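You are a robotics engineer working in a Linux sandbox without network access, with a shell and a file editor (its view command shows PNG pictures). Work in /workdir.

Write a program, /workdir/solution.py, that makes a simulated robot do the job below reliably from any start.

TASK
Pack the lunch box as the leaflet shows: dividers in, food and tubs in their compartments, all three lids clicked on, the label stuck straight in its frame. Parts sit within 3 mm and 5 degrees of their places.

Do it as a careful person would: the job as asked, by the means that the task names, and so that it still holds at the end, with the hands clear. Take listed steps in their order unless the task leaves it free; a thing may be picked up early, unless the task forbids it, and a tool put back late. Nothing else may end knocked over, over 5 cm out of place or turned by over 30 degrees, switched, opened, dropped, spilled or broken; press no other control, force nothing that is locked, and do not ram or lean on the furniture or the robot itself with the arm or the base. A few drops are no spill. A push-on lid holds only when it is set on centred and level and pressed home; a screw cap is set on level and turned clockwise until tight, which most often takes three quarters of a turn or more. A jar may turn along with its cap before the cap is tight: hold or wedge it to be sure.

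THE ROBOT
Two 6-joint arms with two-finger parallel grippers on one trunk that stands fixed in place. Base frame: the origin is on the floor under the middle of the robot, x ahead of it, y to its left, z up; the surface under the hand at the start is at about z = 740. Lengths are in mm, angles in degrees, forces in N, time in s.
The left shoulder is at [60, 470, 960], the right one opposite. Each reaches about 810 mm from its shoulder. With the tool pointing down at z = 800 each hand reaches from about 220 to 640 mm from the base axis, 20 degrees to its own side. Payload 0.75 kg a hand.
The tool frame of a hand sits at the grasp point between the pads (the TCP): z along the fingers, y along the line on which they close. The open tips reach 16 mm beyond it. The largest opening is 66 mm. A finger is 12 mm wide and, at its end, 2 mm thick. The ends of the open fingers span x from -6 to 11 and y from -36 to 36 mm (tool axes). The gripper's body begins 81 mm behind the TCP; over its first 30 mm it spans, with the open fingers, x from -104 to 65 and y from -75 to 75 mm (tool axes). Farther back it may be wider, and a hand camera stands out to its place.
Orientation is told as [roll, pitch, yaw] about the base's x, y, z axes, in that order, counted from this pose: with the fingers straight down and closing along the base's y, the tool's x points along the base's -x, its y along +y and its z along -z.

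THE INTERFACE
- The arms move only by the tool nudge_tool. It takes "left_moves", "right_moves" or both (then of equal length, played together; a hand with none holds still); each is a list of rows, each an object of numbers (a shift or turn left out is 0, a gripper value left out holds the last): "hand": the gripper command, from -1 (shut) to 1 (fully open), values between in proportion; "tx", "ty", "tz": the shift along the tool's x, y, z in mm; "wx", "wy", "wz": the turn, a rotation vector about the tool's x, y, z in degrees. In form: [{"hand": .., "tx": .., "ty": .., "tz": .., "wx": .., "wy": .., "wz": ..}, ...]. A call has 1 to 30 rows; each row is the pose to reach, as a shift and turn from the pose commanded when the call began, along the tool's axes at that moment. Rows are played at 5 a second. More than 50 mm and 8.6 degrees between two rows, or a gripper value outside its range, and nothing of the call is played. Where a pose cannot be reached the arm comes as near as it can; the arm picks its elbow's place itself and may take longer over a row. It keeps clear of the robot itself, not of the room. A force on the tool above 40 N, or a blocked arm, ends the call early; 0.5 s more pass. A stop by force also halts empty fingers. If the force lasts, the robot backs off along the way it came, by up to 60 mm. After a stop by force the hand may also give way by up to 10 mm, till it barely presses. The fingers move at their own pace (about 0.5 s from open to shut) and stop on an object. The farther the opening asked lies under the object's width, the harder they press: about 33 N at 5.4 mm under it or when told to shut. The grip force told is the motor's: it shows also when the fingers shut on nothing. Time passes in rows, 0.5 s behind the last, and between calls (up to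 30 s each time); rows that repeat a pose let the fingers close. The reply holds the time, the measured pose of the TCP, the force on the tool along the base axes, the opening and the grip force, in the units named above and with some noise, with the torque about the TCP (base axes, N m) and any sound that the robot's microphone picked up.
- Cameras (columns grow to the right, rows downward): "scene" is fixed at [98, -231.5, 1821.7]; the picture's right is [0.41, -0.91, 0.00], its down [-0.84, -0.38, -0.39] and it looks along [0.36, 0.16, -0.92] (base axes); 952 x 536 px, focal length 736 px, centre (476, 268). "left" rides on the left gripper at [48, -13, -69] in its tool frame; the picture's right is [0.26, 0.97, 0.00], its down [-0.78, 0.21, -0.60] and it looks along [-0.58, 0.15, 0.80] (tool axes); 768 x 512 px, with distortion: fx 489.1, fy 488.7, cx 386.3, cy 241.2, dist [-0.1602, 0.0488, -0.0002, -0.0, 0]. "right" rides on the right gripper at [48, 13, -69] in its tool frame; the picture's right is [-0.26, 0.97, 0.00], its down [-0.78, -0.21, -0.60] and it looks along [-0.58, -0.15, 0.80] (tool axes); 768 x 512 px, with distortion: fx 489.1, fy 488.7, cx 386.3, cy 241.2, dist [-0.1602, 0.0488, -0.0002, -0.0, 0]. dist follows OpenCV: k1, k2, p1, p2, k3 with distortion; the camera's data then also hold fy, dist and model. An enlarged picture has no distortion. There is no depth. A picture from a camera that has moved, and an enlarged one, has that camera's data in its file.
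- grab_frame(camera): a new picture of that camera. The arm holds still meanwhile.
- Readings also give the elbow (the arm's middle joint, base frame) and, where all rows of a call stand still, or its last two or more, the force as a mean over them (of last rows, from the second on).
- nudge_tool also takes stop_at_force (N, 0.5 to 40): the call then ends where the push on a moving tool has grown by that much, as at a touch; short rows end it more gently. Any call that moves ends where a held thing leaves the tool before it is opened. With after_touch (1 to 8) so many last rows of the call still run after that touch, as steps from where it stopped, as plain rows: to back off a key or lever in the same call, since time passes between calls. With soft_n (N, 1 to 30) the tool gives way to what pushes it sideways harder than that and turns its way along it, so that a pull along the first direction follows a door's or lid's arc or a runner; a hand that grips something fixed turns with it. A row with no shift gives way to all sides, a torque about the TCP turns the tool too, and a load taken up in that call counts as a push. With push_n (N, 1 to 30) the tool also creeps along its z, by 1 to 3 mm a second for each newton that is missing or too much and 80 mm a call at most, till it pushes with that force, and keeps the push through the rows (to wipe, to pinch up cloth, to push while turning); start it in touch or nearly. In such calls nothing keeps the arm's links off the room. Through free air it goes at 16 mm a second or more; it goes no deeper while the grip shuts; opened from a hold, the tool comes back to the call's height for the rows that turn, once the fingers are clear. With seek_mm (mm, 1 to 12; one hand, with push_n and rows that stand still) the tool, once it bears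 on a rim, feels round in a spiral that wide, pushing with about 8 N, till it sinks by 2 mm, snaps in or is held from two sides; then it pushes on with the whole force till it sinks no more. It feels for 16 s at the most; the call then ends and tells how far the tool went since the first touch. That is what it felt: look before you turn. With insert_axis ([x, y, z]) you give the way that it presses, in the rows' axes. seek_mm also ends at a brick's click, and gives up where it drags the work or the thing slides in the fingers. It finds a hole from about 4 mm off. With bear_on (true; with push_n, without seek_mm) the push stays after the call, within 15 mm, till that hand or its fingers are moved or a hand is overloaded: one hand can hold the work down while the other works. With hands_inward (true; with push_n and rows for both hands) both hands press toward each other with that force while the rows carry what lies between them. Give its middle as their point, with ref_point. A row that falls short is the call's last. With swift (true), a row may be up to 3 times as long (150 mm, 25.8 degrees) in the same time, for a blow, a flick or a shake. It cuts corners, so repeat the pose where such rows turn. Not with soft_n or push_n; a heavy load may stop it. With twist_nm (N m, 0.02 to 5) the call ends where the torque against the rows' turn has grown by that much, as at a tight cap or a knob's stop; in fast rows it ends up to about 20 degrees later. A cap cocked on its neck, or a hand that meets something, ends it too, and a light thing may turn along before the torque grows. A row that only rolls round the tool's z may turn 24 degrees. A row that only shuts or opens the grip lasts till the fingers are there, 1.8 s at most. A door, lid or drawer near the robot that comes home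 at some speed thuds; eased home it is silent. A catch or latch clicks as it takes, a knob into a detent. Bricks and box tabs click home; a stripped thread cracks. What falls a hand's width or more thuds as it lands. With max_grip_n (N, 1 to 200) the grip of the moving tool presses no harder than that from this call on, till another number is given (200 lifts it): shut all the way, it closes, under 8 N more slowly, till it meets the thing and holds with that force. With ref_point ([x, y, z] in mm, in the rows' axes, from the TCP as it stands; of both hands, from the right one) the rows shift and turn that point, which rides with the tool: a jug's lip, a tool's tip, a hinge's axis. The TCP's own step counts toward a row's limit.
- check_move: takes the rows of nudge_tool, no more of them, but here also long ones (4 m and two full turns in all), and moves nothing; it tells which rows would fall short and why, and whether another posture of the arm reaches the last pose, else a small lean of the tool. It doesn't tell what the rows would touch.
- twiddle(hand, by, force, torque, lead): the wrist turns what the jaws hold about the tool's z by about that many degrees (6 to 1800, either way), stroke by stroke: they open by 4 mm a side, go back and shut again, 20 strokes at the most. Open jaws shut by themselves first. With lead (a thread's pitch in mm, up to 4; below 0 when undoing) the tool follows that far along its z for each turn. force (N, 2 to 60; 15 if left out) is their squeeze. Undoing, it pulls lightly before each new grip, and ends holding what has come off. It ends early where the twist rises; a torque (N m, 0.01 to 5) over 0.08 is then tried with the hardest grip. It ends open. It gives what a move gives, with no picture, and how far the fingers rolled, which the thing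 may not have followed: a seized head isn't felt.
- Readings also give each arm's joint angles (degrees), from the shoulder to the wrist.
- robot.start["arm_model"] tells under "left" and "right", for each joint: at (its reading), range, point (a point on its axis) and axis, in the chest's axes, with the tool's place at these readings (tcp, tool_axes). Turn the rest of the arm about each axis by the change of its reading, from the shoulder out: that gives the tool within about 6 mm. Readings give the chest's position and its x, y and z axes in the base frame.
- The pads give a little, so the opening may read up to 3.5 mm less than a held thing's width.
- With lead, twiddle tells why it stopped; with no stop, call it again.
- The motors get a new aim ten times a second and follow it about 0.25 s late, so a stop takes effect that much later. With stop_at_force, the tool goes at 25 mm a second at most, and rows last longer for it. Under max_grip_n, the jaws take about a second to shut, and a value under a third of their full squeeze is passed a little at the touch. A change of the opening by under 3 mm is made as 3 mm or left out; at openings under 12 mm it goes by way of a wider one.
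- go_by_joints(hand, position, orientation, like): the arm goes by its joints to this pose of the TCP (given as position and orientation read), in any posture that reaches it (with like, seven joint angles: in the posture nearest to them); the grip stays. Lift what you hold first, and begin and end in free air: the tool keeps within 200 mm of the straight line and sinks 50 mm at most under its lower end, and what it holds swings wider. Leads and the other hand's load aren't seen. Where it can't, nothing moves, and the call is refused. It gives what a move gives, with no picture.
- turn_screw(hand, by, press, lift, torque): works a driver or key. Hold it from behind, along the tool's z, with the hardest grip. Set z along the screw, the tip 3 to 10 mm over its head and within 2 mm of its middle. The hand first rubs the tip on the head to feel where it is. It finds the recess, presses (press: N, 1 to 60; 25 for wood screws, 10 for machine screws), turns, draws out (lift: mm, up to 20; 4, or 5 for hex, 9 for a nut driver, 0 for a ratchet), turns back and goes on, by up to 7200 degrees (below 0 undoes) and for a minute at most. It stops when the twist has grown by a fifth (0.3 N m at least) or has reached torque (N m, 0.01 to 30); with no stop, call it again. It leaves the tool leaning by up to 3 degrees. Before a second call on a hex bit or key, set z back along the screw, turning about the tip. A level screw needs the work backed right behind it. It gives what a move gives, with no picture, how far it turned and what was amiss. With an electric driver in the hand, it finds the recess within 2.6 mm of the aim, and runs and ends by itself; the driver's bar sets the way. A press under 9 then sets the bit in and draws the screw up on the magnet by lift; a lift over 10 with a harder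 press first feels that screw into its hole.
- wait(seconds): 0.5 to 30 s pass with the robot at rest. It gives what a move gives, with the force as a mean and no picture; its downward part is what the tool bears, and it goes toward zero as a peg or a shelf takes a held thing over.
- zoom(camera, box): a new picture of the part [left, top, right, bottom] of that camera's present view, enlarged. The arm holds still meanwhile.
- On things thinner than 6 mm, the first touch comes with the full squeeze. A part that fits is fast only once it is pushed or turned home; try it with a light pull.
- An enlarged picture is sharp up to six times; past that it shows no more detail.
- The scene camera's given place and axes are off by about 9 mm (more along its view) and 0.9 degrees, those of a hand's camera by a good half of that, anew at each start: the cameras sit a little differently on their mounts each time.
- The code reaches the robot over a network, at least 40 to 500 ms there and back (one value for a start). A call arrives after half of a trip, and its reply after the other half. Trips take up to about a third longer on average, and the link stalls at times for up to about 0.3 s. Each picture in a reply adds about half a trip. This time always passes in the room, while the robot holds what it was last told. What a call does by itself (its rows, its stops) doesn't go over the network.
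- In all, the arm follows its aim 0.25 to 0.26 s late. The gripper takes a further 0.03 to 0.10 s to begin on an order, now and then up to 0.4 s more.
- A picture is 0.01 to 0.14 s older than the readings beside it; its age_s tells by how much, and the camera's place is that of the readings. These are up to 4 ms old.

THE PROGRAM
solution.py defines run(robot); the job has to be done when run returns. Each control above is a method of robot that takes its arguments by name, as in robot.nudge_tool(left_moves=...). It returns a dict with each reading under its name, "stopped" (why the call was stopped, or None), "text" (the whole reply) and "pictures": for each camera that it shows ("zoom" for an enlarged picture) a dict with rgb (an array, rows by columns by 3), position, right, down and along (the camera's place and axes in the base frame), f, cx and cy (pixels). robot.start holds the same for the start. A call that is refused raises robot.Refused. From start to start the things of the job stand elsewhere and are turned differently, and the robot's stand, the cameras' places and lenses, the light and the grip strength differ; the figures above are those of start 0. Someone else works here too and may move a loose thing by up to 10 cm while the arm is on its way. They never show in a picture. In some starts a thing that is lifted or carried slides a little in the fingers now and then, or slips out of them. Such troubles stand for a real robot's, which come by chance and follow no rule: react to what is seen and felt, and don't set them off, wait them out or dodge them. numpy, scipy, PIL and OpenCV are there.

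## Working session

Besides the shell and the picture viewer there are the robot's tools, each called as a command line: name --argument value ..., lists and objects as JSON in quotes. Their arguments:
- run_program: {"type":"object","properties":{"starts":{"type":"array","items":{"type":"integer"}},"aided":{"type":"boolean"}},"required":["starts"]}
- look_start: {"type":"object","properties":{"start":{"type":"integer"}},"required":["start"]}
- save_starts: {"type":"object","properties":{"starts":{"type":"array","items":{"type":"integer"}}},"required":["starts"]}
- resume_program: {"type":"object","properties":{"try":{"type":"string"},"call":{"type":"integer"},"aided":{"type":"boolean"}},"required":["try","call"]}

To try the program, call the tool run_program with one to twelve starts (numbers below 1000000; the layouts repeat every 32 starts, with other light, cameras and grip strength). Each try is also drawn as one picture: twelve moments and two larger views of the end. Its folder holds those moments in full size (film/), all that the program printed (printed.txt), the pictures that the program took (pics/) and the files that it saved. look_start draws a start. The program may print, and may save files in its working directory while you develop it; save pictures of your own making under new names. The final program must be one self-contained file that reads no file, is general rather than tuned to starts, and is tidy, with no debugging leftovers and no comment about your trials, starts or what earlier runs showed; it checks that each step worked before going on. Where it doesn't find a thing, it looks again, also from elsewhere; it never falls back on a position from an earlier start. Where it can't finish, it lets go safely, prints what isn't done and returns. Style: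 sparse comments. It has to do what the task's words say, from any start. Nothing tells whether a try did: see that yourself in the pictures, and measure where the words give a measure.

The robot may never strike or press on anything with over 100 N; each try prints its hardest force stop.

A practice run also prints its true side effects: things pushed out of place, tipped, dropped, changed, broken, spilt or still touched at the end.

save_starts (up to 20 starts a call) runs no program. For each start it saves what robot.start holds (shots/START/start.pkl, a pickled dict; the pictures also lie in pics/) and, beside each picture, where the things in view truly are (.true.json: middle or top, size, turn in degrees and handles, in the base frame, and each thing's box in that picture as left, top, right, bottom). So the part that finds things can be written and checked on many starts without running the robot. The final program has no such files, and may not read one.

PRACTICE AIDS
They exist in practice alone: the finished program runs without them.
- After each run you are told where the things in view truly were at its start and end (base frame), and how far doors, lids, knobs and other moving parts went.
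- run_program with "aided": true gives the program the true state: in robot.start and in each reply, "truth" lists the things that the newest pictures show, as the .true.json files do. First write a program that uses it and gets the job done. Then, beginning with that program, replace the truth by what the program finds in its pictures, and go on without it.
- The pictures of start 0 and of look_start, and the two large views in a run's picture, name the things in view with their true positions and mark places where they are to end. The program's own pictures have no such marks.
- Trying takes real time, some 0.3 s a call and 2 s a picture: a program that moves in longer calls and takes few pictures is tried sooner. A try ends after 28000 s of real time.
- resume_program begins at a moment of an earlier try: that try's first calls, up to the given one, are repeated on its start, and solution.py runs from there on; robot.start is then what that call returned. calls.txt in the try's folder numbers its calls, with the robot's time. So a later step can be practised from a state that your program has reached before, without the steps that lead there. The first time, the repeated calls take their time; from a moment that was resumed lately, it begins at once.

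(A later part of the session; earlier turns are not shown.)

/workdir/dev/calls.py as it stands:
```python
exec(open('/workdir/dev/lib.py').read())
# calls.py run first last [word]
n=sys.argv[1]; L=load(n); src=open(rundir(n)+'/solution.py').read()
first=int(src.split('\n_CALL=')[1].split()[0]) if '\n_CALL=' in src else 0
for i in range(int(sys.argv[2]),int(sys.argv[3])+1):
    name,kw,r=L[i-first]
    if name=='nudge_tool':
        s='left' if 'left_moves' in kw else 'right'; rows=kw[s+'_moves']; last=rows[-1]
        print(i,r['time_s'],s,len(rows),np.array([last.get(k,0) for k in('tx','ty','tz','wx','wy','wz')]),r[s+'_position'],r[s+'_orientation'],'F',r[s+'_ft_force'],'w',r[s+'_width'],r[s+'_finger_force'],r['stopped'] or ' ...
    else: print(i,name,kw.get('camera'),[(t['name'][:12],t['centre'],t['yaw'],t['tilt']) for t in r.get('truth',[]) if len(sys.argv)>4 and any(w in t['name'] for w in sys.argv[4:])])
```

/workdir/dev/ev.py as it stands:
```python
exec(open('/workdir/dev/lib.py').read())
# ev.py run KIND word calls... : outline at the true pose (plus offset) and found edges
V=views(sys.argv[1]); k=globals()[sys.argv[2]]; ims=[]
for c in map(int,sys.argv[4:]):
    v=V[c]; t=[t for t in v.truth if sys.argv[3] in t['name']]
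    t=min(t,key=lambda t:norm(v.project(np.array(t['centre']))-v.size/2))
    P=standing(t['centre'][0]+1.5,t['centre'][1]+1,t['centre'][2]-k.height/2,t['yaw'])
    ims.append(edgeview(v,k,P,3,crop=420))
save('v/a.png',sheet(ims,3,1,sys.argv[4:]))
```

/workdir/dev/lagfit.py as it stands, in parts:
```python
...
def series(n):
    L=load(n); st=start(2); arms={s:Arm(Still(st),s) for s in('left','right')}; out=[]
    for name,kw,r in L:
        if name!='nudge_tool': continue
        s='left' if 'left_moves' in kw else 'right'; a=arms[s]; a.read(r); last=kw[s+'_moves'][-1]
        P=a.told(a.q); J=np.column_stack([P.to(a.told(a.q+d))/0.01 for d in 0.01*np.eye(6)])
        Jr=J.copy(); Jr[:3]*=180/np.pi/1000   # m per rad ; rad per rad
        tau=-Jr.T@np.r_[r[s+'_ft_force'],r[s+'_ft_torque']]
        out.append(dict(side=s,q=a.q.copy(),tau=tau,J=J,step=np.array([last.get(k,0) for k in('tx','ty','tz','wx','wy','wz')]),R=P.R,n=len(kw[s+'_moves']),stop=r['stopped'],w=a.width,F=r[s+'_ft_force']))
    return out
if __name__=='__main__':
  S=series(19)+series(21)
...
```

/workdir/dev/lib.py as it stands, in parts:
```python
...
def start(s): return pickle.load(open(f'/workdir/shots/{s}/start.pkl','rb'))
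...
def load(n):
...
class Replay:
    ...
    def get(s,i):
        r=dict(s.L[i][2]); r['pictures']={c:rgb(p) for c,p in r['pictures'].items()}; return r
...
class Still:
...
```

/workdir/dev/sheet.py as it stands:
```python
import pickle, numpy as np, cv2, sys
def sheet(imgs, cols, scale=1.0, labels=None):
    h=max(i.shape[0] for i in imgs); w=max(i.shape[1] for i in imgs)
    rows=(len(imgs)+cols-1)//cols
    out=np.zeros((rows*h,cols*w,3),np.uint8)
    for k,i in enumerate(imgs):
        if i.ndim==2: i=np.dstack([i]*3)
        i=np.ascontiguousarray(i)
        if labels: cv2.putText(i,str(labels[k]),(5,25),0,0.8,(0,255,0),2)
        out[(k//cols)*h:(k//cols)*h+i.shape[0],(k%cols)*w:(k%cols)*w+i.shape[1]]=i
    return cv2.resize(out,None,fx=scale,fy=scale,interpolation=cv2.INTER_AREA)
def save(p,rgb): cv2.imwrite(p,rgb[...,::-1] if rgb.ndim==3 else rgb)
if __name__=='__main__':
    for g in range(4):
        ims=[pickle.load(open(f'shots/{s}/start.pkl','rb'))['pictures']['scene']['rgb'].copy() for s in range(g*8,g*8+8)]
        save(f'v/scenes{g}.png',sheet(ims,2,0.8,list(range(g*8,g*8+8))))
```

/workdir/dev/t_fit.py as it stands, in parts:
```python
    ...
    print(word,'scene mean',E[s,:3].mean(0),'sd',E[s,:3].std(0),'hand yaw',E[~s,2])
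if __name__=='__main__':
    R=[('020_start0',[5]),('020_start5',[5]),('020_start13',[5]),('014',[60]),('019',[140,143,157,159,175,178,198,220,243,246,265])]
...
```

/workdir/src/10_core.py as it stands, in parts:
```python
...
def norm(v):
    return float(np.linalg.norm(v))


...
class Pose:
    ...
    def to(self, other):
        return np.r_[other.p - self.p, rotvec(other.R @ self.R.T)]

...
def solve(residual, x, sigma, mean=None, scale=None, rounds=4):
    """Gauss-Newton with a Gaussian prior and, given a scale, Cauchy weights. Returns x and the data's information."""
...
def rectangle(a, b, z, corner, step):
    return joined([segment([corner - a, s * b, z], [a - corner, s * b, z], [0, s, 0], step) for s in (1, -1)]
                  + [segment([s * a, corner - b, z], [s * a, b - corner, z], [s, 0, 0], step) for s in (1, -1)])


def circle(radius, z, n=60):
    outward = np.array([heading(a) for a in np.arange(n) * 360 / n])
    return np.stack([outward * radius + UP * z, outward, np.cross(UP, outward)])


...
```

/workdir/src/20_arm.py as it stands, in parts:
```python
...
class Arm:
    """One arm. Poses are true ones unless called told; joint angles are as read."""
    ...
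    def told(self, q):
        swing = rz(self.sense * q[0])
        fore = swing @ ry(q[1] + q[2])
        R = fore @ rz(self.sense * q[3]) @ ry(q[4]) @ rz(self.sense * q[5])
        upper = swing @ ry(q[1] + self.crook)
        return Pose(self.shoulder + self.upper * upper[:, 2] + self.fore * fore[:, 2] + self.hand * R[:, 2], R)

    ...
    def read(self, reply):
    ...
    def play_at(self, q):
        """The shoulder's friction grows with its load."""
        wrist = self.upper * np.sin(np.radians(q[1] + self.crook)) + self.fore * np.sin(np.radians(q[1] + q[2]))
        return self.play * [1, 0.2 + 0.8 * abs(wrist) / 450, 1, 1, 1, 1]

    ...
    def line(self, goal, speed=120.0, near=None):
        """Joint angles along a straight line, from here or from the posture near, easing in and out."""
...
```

```bash
cd /workdir; python3 - <<'E'
exec(open('/workdir/dev/lagfit.py').read().split("if __name__")[0].replace("F=r[s+'_ft_force']","F=r[s+'_ft_force'],tf=-Jr[:3].T@r[s+'_ft_force'],tm=-Jr[3:].T@r[s+'_ft_torque'],M=r[s+'_ft_torque']"))
S=series(19)+series(21)
s=[e for e in S if e['side']=='right']; X=[];A=[];B=[];Z=[];DC=[]
for a,b in zip(s,s[1:]):
    if norm(b['step'][:3])<12 and norm(b['step'][3:])<3 and abs(a['w']-b['w'])<1 and b['F'][2]<6 and a['F'][2]<6:
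        dc=np.linalg.solve(a['J'],np.r_[a['R']@b['step'][:3],a['R']@b['step'][3:]])
        X.append(dc-(b['q']-a['q'])); A.append(b['tf']-a['tf']); B.append(b['tm']-a['tm']); Z.append(b['q']-a['q']); DC.append(dc)
X,A,B,Z,DC=map(np.array,(X,A,B,Z,DC))
for j in range(6):
    M=np.c_[A[:,j],B[:,j]]; c=np.linalg.lstsq(M,X[:,j],rcond=None)[0]; print(j,c,'sd',X[:,j].std().round(2),'resid',(X[:,j]-M@c).std().round(2))
for e0,e in list(zip(s,s[1:]))[-75:-50]:
    dc=np.linalg.solve(e0['J'],np.r_[e0['R']@e['step'][:3],e0['R']@e['step'][3:]])
    print(e['n'],'dc',dc[[0,1,2,4]],'dq',(e['q']-e0['q'])[[0,1,2,4]],'tf',e['tf'][[0,1,2,4]],'tm',e['tm'][[0,1,2,4]])
E
```

```text
0 [ 0.19 -0.71] sd 0.3 resid 0.28
1 [0.34 1.04] sd 0.53 resid 0.48
2 [0.16 1.2 ] sd 0.33 resid 0.25
3 [0.16 0.26] sd 0.16 resid 0.16
4 [ 0.02 -0.28] sd 0.27 resid 0.27
5 [3.54e+10 2.28e+00] sd 0.25 resid 0.18
4 dc [-0.45  1.78  0.96 -2.39] dq [-0.12  1.92  0.77 -1.91] tf [-0.35 -0.36 -1.73 -1.04] tm [-0.01 -0.07 -0.07 -0.07]
4 dc [-0.02  1.93 -0.51 -2.34] dq [-0.06  2.32 -0.91 -1.98] tf [-0.54 -0.51 -2.18 -1.29] tm [ 0.08 -0.09 -0.09 -0.09]
4 dc [ 0.3   1.46  1.17 -2.05] dq [-0.03  1.31  0.5  -2.33] tf [0.67 0.94 0.76 0.19] tm [-0.05 -0.11 -0.11 -0.12]
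1 dc [ 0.27 -0.63  0.31  0.01] dq [0.06 0.06 0.03 0.19] tf [0.08 0.06 0.83 0.53] tm [-0.06  0.07  0.07  0.07]
1 dc [0.05 0.06 0.13 0.19] dq [ 0.02 -0.01  0.01  0.2 ] tf [0.14 0.37 0.71 0.34] tm [0.07 0.12 0.12 0.12]
1 dc [ 0.06 -0.   -0.09  0.2 ] dq [-0.   -0.02  0.04 -0.02] tf [0.08 1.77 2.28 0.91] tm [ 0.05 -0.08 -0.08 -0.08]
1 dc [ 0.14  0.38  0.02 -0.02] dq [-0.05 -0.01  0.2  -0.39] tf [0.59 2.33 3.1  1.27] tm [ 0.06 -0.02 -0.02 -0.02]
1 dc [ 0.16 -0.43  0.1  -0.4 ] dq [ 0.05  0.04 -0.05  0.29] tf [-0.33  0.3   0.35  0.13] tm [0.06 0.11 0.11 0.12]
1 dc [-0.62  0.04 -0.64  0.29] dq [ 0.   -0.07  0.26 -0.19] tf [-0.06 -0.45 -0.59 -0.24] tm [0.02 0.06 0.06 0.07]
1 dc [ 0. -0. -0.  0.] dq [ 0.02  0.01 -0.04  0.31] tf [-0.4  -0.88 -1.49 -0.69] tm [0.06 0.05 0.05 0.05]
30 dc [-24.78 -82.8   89.19  -8.1 ] dq [-56.97 -60.83  18.02  40.82] tf [ 0.04 -0.    1.31  0.79] tm [-0.03  0.06  0.06  0.06]
1 dc [-0.36 -0.32  0.12  0.2 ] dq [-0.62 -0.33  0.08  0.15] tf [-0.15 -0.06  0.96  0.62] tm [-0.09  0.11  0.11  0.1 ]
25 dc [ 91.53   2.39  47.43 -49.12] dq [ 56.04  55.69 -16.49 -37.18] tf [ 0.1  -0.48 -2.11 -1.24] tm [0.09 0.1  0.1  0.1 ]
3 dc [ 1.49  1.27 -2.07  0.83] dq [ 1.28  1.08 -1.92  0.98] tf [ 0.57 -0.19 -1.97 -1.26] tm [-0.03 -0.06 -0.06 -0.06]
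1 dc [ 0.16  0.14 -0.36  0.05] dq [ 0.04  0.24 -0.57  0.05] tf [ 0.55 -0.12 -1.99 -1.31] tm [-0.    0.04  0.04  0.04]
1 dc [ 0.2  -0.56  0.48  0.05] dq [ 0.27  0.07 -0.09  0.31] tf [ 0.06 -0.43 -0.54 -0.21] tm [-0.04  0.09  0.09  0.09]
8 dc [-0.9   4.06  1.41 -5.1 ] dq [-0.01  4.13  0.45 -5.08] tf [0.32 0.88 1.05 0.4 ] tm [-0.11 -0.06 -0.06 -0.06]
1 dc [-0.1  -1.11  0.41  0.09] dq [-0.25  0.    0.34  0.16] tf [-0.43 -0.11  1.73  1.19] tm [ 0.04 -0.03 -0.03 -0.03]
1 dc [ 0.54 -0.48 -0.57  0.15] dq [ 0.01 -0.31 -0.03  0.35] tf [ 0.1  -1.76 -0.93 -0.01] tm [-0.04  0.05  0.05  0.05]
1 dc [-0.28  0.84 -0.01  0.34] dq [ 0.05 -0.03 -0.02  0.11] tf [-0.2  -0.57 -0.76 -0.31] tm [0.06 0.07 0.07 0.07]
1 dc [ 0. -0. -0.  0.] dq [-0.05  0.01 -0.05  0.04] tf [ 0.1   0.11 -0.05 -0.07] tm [0.03 0.03 0.03 0.04]
8 dc [-0.41 -6.32 -1.38  7.44] dq [-0.01 -6.51 -1.62  7.81] tf [-0.17 -0.44 -1.92 -1.16] tm [ 0.06 -0.08 -0.08 -0.08]
3 dc [ 0.83  0.66  1.9  -2.08] dq [ 0.25  0.97  0.79 -2.2 ] tf [0.08 0.85 0.65 0.12] tm [-0.04 -0.07 -0.07 -0.07]
1 dc [-0.54 -1.06  0.29  0.02] dq [-0.01 -0.01  0.4   0.03] tf [-0.42 -0.31  1.57  1.19] tm [-0.04 -0.07 -0.07 -0.07]
4 dc [-0.17  2.76  0.55 -2.46] dq [-0.16  1.59  0.69 -2.57] tf [0.03 0.81 0.45 0.  ] tm [-0.12 -0.08 -0.08 -0.08]
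```

```bash
cd /workdir; cat > dev/lagfit.py <<'E'
exec(open('/workdir/dev/lib.py').read())
def series(n):
    L=load(n); st=start(2); arms={s:Arm(Still(st),s) for s in('left','right')}; out=[]
    for name,kw,r in L:
        if name!='nudge_tool': continue
        s='left' if 'left_moves' in kw else 'right'; a=arms[s]; a.read(r); last=kw[s+'_moves'][-1]
        P=a.told(a.q); J=np.column_stack([P.to(a.told(a.q+d))/0.01 for d in 0.01*np.eye(6)])
        W=np.column_stack([(a.told(a.q+d)([0,0,-a.hand])-P([0,0,-a.hand]))/0.01 for d in 0.01*np.eye(6)])*180/np.pi/1000
        tau=np.r_[-(W.T@r[s+'_ft_force'])[:3],-(J[3:].T@r[s+'_ft_torque'])[3:]]
        out.append(dict(side=s,q=a.q.copy(),tau=tau,J=J,step=np.array([last.get(k,0) for k in('tx','ty','tz','wx','wy','wz')]),R=P.R,n=len(kw[s+'_moves']),stop=r['stopped'],w=a.width,F=r[s+'_ft_force'],play=a.play_at(a.q)))
    return out
def plot(x,y,lim):
    im=np.full((300,300,3),255,np.uint8); cv2.line(im,(150,0),(150,300),(200,200,200)); cv2.line(im,(0,150),(300,150),(200,200,200)); cv2.rectangle(im,(0,0),(299,299),(0,0,0))
    for u,v in zip(x,y): cv2.circle(im,(int(150+145*np.clip(u/lim[0],-1,1)),int(150-145*np.clip(v/lim[1],-1,1))),2,(200,0,0),-1)
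    cv2.putText(im,'%g %g'%lim,(5,15),0,0.5,(0,0,0)); return im
if __name__=='__main__':
    S=series(19)+series(21); s=[e for e in S if e['side']=='right']; X=[];Y=[];Z=[];T=[]
    for a,b in zip(s,s[1:]):
        if norm(b['step'][:3])<12 and norm(b['step'][3:])<3 and abs(a['w']-b['w'])<1 and b['F'][2]<6 and a['F'][2]<6:
            dc=np.linalg.solve(a['J'],np.r_[a['R']@b['step'][:3],a['R']@b['step'][3:]])
            X.append(dc-(b['q']-a['q'])); Y.append(b['tau']-a['tau']); Z.append(b['q']-a['q']); T.append(b['tau'])
    X,Y,Z,T=map(np.array,(X,Y,Z,T)); ims=[]
    L=[1,3,1.5,.3,.3]
    for j,l in zip((0,1,2,4,5),L): ims.append(plot(X[:,j],Y[:,j],(1.5,2*l))); print(j,np.corrcoef(X[:,j],Y[:,j])[0,1])
    for j,l in zip((0,1,2,4,5),L): ims.append(plot(Z[:,j],T[:,j],(1,l)))
    save('/workdir/v/a.png',sheet(ims,5))
E
python3 dev/lagfit.py
```

```text
0 0.2869815221596572
1 0.9178536159489352
2 0.5044502114177714
4 -0.11412627312190102
5 0.6672858392538344
```

View /workdir/v/a.png

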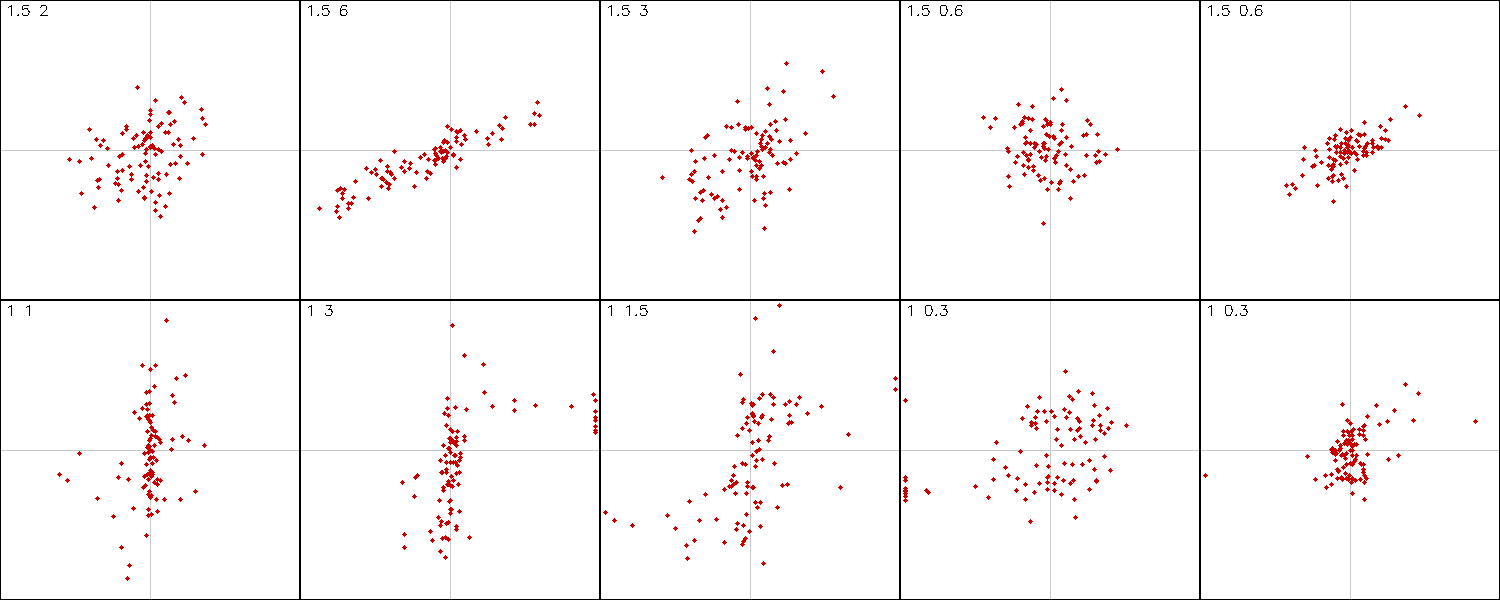

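```bash
cd /workdir; python3 dev/calls.py 21 236 252 rib cream | cut -c1-200;  python3 dev/calls.py 21 293 300 rib cream| cut -c1-200; python3 dev/ev.py 21 RIB rib 226 252 300 228 237 310
```

```text
236 zoom scene [('cream lunch ', [353.0, -178.0, 765.0], -86.0, 0), ('glazed rib', [395.0, -174.0, 814.0], -85.0, 0)]
237 grab_frame right [('cream lunch ', [353.0, -178.0, 765.0], -86.0, 0), ('glazed rib', [395.0, -174.0, 814.0], -85.0, 0)]
238 542.4 right 2 [ 0.86  2.57 10.86 -0.06 -0.07  1.04] [392.1, -178.1, 816.4] [2.1, 0.4, 90.0] F [1.0, 0.6, 2.2] w 36.1 4.6  
239 543.8 right 1 [-0.1  -3.98 -1.73  0.42 -0.14 -0.09] [392.8, -177.1, 815.6] [1.9, 0.2, 90.0] F [-2.2, -2.0, 1.5] w 36.1 4.8  
240 545.5 right 4 [ 3.54 -0.65 18.   -0.39  0.05  0.4 ] [390.3, -179.7, 797.4] [2.6, 0.6, 89.7] F [-4.4, -2.8, 1.1] w 36.1 5.4  
241 547.3 right 4 [-3.21 -5.94 12.87  0.89 -0.37 -0.21] [395.5, -176.3, 782.8] [2.1, 0.3, 89.9] F [-5.6, -3.3, 1.4] w 36.1 5.2  
242 549.1 right 4 [ 1.72  4.86 16.38 -0.41  0.41  0.33] [396.4, -176.6, 770.4] [1.6, 0.1, 89.5] F [1.7, -0.5, 1.7] w 36.1 4.8  
243 550.3 right 1 [-1.59  1.7  -3.62  0.2  -0.23 -0.34] [395.3, -177.0, 769.8] [1.8, 0.3, 89.6] F [2.1, 1.6, -1.0] w 36.1 5.0  
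244 551.5 right 1 [ 0.95  1.5   1.02 -0.27  0.27 -0.08] [394.8, -177.6, 769.8] [1.9, 0.5, 89.6] F [1.5, 0.9, 0.1] w 36.1 5.5  
245 552.6 right 1 [-0.1   0.14 -0.41 -0.02  0.13 -0.03] [394.7, -177.7, 769.8] [1.9, 0.5, 89.6] F [3.6, 2.9, 2.0] w 36.1 4.4  
246 553.8 right 1 [ 0.02  1.63  3.09 -0.29  0.26 -0.14] [394.8, -177.8, 769.1] [1.8, 0.3, 89.7] F [5.7, 3.2, 2.5] w 36.1 5.6  
247 555.0 right 1 [-2.51 -0.54 -2.94  0.5  -0.53 -0.33] [394.0, -178.1, 769.0] [2.0, 0.5, 89.8] F [0.0, 1.0, 0.4] w 36.1 5.5  
248 556.2 right 1 [ 1.5  -5.65 -2.37  0.24 -0.21  0.56] [393.3, -178.7, 768.5] [2.0, 0.5, 89.9] F [-1.0, -0.7, -0.5] w 36.1 5.3  
249 557.8 right 1 [0. 0. 0. 0. 0. 0.] [392.6, -179.2, 768.6] [2.2, 0.7, 89.9] F [-3.2, -1.6, -0.5] w 43.9 0.0  
250 564.8 right 30 [ 353.99  124.09 -290.7     1.02   -2.03  104.72] [280.0, -530.0, 1064.0] [1.1, 0.1, -14.1] F [3.8, -1.2, 1.8] w 43.9 0.1  
251 565.9 right 1 [ 1.71 -1.38 -0.67  0.01 -0.01  0.65] [278.2, -531.3, 1064.9] [1.3, 0.0, -14.9] F [3.2, -0.2, 1.2] w 43.9 0.0  
252 zoom scene [('cream lunch ', [353.0, -178.0, 765.0], -86.0, 0), ('glazed rib', [392.0, -176.0, 758.0], -85.0, 0)]
293 640.9 right 4 [-4.1   2.48 15.95  0.19  0.03 -0.11] [393.6, -176.9, 785.5] [1.9, 0.3, 90.3] F [1.4, -0.7, 1.5] w 36.3 3.1  
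294 642.6 right 4 [-0.18 -0.21 15.95 -0.07 -0.02 -0.45] [393.6, -176.6, 769.3] [1.9, 0.3, 90.3] F [-0.2, -0.8, 3.3] w 36.3 3.2  
295 643.9 right 1 [ 0.76 -3.46 -7.51  0.72 -0.46  0.5 ] [393.4, -176.7, 769.0] [1.9, 0.3, 90.3] F [1.1, 1.5, -1.6] w 36.3 3.3  
296 645.0 right 1 [-1.02 -1.16  1.8   0.02 -0.02 -0.  ] [393.3, -176.8, 769.1] [2.0, 0.4, 90.3] F [-1.4, -0.8, -0.6] w 36.3 3.6  
297 646.2 right 1 [0. 0. 0. 0. 0. 0.] [393.2, -176.9, 769.2] [2.0, 0.4, 90.3] F [-3.3, -3.9, 0.8] w 44.4 0.0  
298 653.2 right 30 [ 353.35  126.08 -292.07    1.12   -1.81  105.22] [279.0, -529.3, 1064.4] [1.2, -0.2, -14.3] F [3.4, -0.4, 2.5] w 44.4 0.0  
299 654.4 right 1 [ 1.72 -1.38 -0.67  0.01 -0.01  0.66] [276.6, -529.8, 1064.8] [1.1, 0.1, -14.8] F [3.2, -0.5, 2.0] w 44.4 0.0  
300 zoom scene [('cream lunch ', [353.0, -178.0, 765.0], -86.0, 0), ('glazed rib', [393.0, -175.0, 758.0], -86.0, 0)]
```

View /workdir/v/a.png

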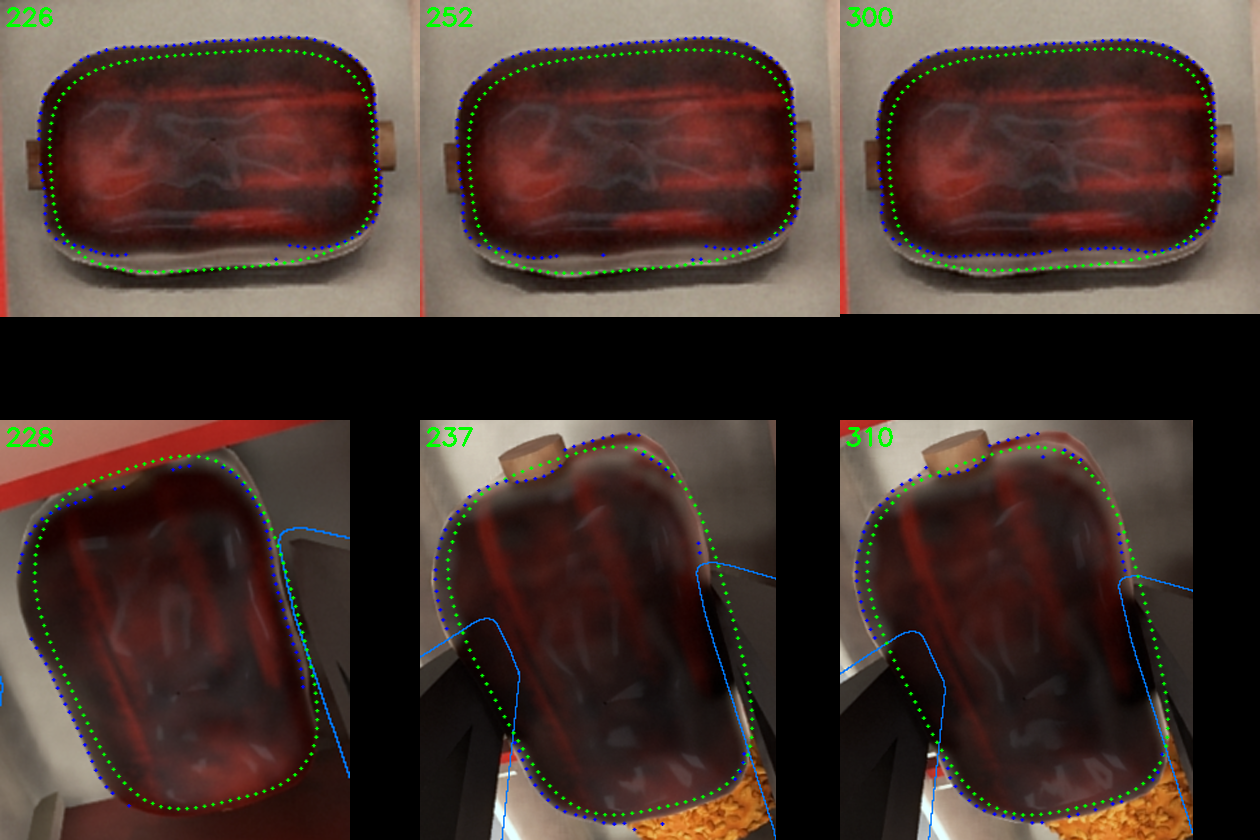

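```bash
cd /workdir; ls; wc -l src/*.py; ls runs | tail -5; cat src/10_core.py
```

```text
__pycache__
dev
pics
runs
shots
solution.py
src
start0
v
  274 src/10_core.py
  221 src/20_arm.py
  218 src/30_calib.py
  222 src/40_things.py
  159 src/50_plan.py
  241 src/60_cell.py
  249 src/70_job.py
 1584 total
019_start2
020_start0
020_start13
020_start5
021_start2
"""Packs the lunch box: dividers, food, tubs, three lids and the label."""
import functools
import itertools

import cv2
import numpy as np
from scipy.ndimage import gaussian_filter1d, map_coordinates, maximum_filter1d

TABLE = 740.0
UP = np.array([0.0, 0.0, 1.0])
DOWNWARD = np.diag([-1.0, 1.0, -1.0])


class Failed(Exception):
    pass


class Mishap(Failed):
    """A step went wrong in a way that a new look and a new try may mend."""


def unit(v):
    v = np.asarray(v, float)
    return v / (np.linalg.norm(v, axis=-1, keepdims=True) + 1e-12)


def norm(v):
    return float(np.linalg.norm(v))


def wrap(angle, period=360.0):
    return (angle + period / 2) % period - period / 2


def rot(vector):
    """Rotation matrix of a rotation vector in degrees."""
    return cv2.Rodrigues(np.radians(np.asarray(vector, float)))[0]


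def rotvec(R):
    sine = np.array([R[2, 1] - R[1, 2], R[0, 2] - R[2, 0], R[1, 0] - R[0, 1]]) / 2
    angle = np.arctan2(norm(sine), (np.trace(R) - 1) / 2)
    if angle > 3.0:
        return np.degrees(cv2.Rodrigues(np.ascontiguousarray(R))[0].ravel())
    return np.degrees(angle) * unit(sine)


def rx(angle):
    return rot([angle, 0, 0])


def ry(angle):
    return rot([0, angle, 0])


def rz(angle):
    return rot([0, 0, angle])


def bearing(v):
    return float(np.degrees(np.arctan2(v[1], v[0])))


def heading(angle):
    return np.array([np.cos(np.radians(angle)), np.sin(np.radians(angle)), 0.0])


class Pose:
    def __init__(self, p=(0, 0, 0), R=np.eye(3)):
        self.p, self.R = np.array(p, float), np.array(R, float)

    def __mul__(self, other):
        return Pose(self.p + self.R @ other.p, self.R @ other.R)

    def __call__(self, points):
        return np.asarray(points, float) @ self.R.T + self.p

    def inv(self):
        return Pose(-self.R.T @ self.p, self.R.T)

    def shifted(self, shift):
        return Pose(self.p + shift, self.R)

    def up(self, height):
        return self.shifted(UP * height)

    def nudged(self, x):
        """Shifted by x[:3] and turned about its own origin by x[3:], in the outer axes."""
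        return Pose(self.p + x[:3], rot(x[3:6]) @ self.R)

    def to(self, other):
        return np.r_[other.p - self.p, rotvec(other.R @ self.R.T)]

    def toward(self, other, part):
        return self.nudged(self.to(other) * part)

    @property
    def yaw(self):
        return bearing(self.R[:, 0])

    @property
    def tilt(self):
        return float(np.degrees(np.arccos(np.clip(self.R[2, 2], -1, 1))))


def standing(x, y, z, yaw=0.0):
    return Pose([x, y, z], rz(yaw))


def solve(residual, x, sigma, mean=None, scale=None, rounds=4):
    """Gauss-Newton with a Gaussian prior and, given a scale, Cauchy weights. Returns x and the data's information."""
    x = np.array(x, float)
    mean = np.zeros(len(x)) if mean is None else mean
    prior = 1 / np.asarray(sigma, float) ** 2
    for _ in range(rounds):
        r = residual(x)
        J = np.column_stack([(residual(x + step) - r) / 0.01 for step in 0.01 * np.eye(len(x))])
        dx = np.zeros(len(x))
        for _ in range(1 if scale is None else 4):
            w = np.ones(len(r)) if scale is None else 1 / (1 + ((r + J @ dx) / scale) ** 2)
            info = J.T @ (J * w[:, None])
            dx = -np.linalg.solve(info + np.diag(prior), J.T @ (w * r) + prior * (x - mean))
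        x += dx
        if np.abs(dx).max() < 0.02:
            break
    return x, info


# ---------------------------------------------------------------- pictures

def told_pose(picture):
    u, _, vt = np.linalg.svd(np.array([picture["right"], picture["down"], picture["along"]], float).T)
    return Pose(picture["position"], u @ vt)


class View:
    """A picture with the calibrated pose of its camera."""

    def __init__(self, picture, pose, white=(1, 1, 1)):
        self.pose, self.white = pose, np.array(white, float)
        self.rgb = picture["rgb"].astype(np.float32) / np.float32(white)
        self.f = np.array([picture["f"], picture.get("fy", picture["f"])], float)
        self.centre = np.array([picture["cx"], picture["cy"]], float)
        self.dist = np.array(picture.get("dist", np.zeros(5)), float)
        self.size = np.array(self.rgb.shape[1::-1])
        self.grey = self.rgb.mean(2)
        self.hidden = np.zeros(self.grey.shape, bool)
        self.brightness = self.table_brightness()

    def table_brightness(self):
        rgb = self.rgb[::4, ::4].reshape(-1, 3)
        level = rgb.mean(1)
        plain = (np.ptp(rgb, axis=1) < 0.15 * level) & (level > 0.5 * np.percentile(level, 85))
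        return float(np.percentile(level[plain], 40)) if plain.sum() > 50 else float(np.percentile(level, 70))

    def hide(self, points, margin=3):
        """Marks what a convex body covers."""
        ahead = (points - self.pose.p) @ self.pose.R[:, 2] > 5
        if ahead.sum() > 2:
            hull = cv2.convexHull(np.int32(np.clip(np.round(self.project(points[ahead])), -9000, 9000)))
            cv2.fillConvexPoly(self.hidden.view(np.uint8), hull, 1)
            cv2.polylines(self.hidden.view(np.uint8), [hull], True, 1, int(2 * margin) + 1)

    def warp(self, r2):
        return 1 + r2 * (self.dist[0] + r2 * (self.dist[1] + r2 * self.dist[4]))

    def project(self, points, pose=None):
        pose = pose or self.pose
        local = (np.asarray(points, float) - pose.p) @ pose.R
        xy = local[..., :2] / np.maximum(local[..., 2:], 1.0)
        return xy * self.warp(np.minimum((xy ** 2).sum(-1, keepdims=True), 2.0)) * self.f + self.centre

    def rays(self, uv):
        seen = xy = (np.asarray(uv, float) - self.centre) / self.f
        for _ in range(10):
            xy = seen / self.warp((xy ** 2).sum(-1, keepdims=True))
        return unit(np.concatenate([xy, np.ones_like(xy[..., :1])], -1) @ self.pose.R.T)

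    def on_level(self, uv, z):
        rays = self.rays(uv)
        return self.pose.p + rays * (z - self.pose.p[2]) / np.minimum(rays[..., 2:], -0.05)

    def sample(self, image, uv, outside=np.nan):
        return map_coordinates(image, [uv[..., 1], uv[..., 0]], order=1, cval=outside)

    def shows(self, points, margin=3):
        uv = self.project(points)
        inside = ((uv >= margin) & (uv < self.size - 1 - margin)).all(-1)
        col, row = np.moveaxis(np.clip(np.round(uv), 0, self.size - 1).astype(int), -1, 0)
        return inside & ~self.hidden[row, col]

    def pixels_per_mm(self, point):
        return self.f[0] / max((point - self.pose.p) @ self.pose.R[:, 2], 20.0)

    def flat(self, image, centre, half, z, step):
        """The image as seen from above on the level z; rows run along x, columns along y."""
        xs, ys = (c + np.arange(-h, h + step / 2, step) for c, h in zip(centre, np.broadcast_to(half, 2)))
        grid = np.stack(np.broadcast_arrays(xs[:, None], ys[None], z), -1)
        blur = step * self.pixels_per_mm(grid[len(xs) // 2, len(ys) // 2]) / 2.5
        if blur > 0.6:
            image = cv2.GaussianBlur(image, (0, 0), blur)
        top = cv2.remap(image, self.project(grid).astype(np.float32), None, cv2.INTER_LINEAR,
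                        borderMode=cv2.BORDER_REPLICATE)
        return top, self.shows(grid, 1), grid

    def edges(self, image, outline, reach, least, pose=None):
        """Where the image falls, going outward, within reach pixels of each point of an outline."""
        points, outward, along = outline
        uv = self.project(points, pose)
        tangent = unit(self.project(points + 0.3 * along, pose) - uv)
        normal = tangent[:, ::-1] * [1, -1]
        normal *= np.where(((self.project(points + 0.3 * outward, pose) - uv) * normal).sum(1) < 0, -1, 1)[:, None]
        offsets = np.arange(-reach - 3, reach + 3.01, 0.5)
        line = uv[:, None] + offsets[None, :, None] * normal[:, None]
        profile = self.sample(image, line)
        unseen = np.isnan(profile) | (self.sample(self.hidden.view(np.uint8), line, 1) > 0)
        fall = -2 * gaussian_filter1d(np.nan_to_num(profile), 1.5, axis=1, order=1)
        unseen = maximum_filter1d(unseen, 11, axis=1)
        fall[unseen] = 0
        peak = (fall > np.roll(fall, 1, 1)) & (fall >= np.roll(fall, -1, 1)) & (np.abs(offsets) <= reach)
        best = np.clip((fall * peak * (1 - 0.5 * (offsets / (reach + 1)) ** 2)).argmax(1), 1, len(offsets) - 2)
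        k = np.arange(len(best))
        a, b, c = fall[k, best - 1], fall[k, best], fall[k, best + 1]
        found = peak[k, best] & (b > least) & (a > 0) & (c > 0)
        offset = offsets[best] + np.clip(0.25 * (a - c) / np.minimum(a - 2 * b + c, -1e-9), -0.5, 0.5)
        return found, uv + offset[:, None] * normal, normal, ~unseen[:, len(offsets) // 2]


def segment(start, end, outward, step):
    start, end = np.array(start, float), np.array(end, float)
    n = max(2, int(norm(end - start) / step) + 1)
    return np.stack([np.linspace(start, end, n), np.tile(outward, (n, 1)), np.tile(unit(end - start), (n, 1))])


def joined(parts):
    return np.concatenate(list(parts), 1)


def rectangle(a, b, z, corner, step):
    return joined([segment([corner - a, s * b, z], [a - corner, s * b, z], [0, s, 0], step) for s in (1, -1)]
                  + [segment([s * a, corner - b, z], [s * a, b - corner, z], [s, 0, 0], step) for s in (1, -1)])


def circle(radius, z, n=60):
    outward = np.array([heading(a) for a in np.arange(n) * 360 / n])
    return np.stack([outward * radius + UP * z, outward, np.cross(UP, outward)])


def placed(pose, outline):
    return np.stack([pose(outline[0]), outline[1] @ pose.R.T, outline[2] @ pose.R.T])


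def fit_edges(parts, sigma, reaches, x=None, slack=0.6):
    """Fits parameters so that outlines meet the edges in pictures.

    Each part is (view, image, least step, outline as a function of the parameters). Returns the parameters,
    their information, how many points lie on an edge and how many are in sight.
    """
    x = np.zeros(len(sigma)) if x is None else x
    info, hits, in_sight = np.zeros((len(x), len(x))), 0, 0
    for reach in reaches:
        marks = [view.edges(image, outline(x), reach, least) for view, image, least, outline in parts]
        scale = max(slack, reach / 5)

        def residual(y):
            return np.concatenate([((part[0].project(part[3](y)[0][ok]) - uv[ok]) * normal[ok]).sum(1)
                                   for part, (ok, uv, normal, _) in zip(parts, marks)]) / scale

        in_sight = sum(int(mark[3].sum()) for mark in marks)
        if sum(mark[0].sum() for mark in marks) < 4:
            return x, 0 * info, 0, in_sight
        x, info = solve(residual, x, sigma, scale=1.0, rounds=2)
        hits = int((np.abs(residual(x)) < 2).sum())
    return x, info, hits, in_sight
```

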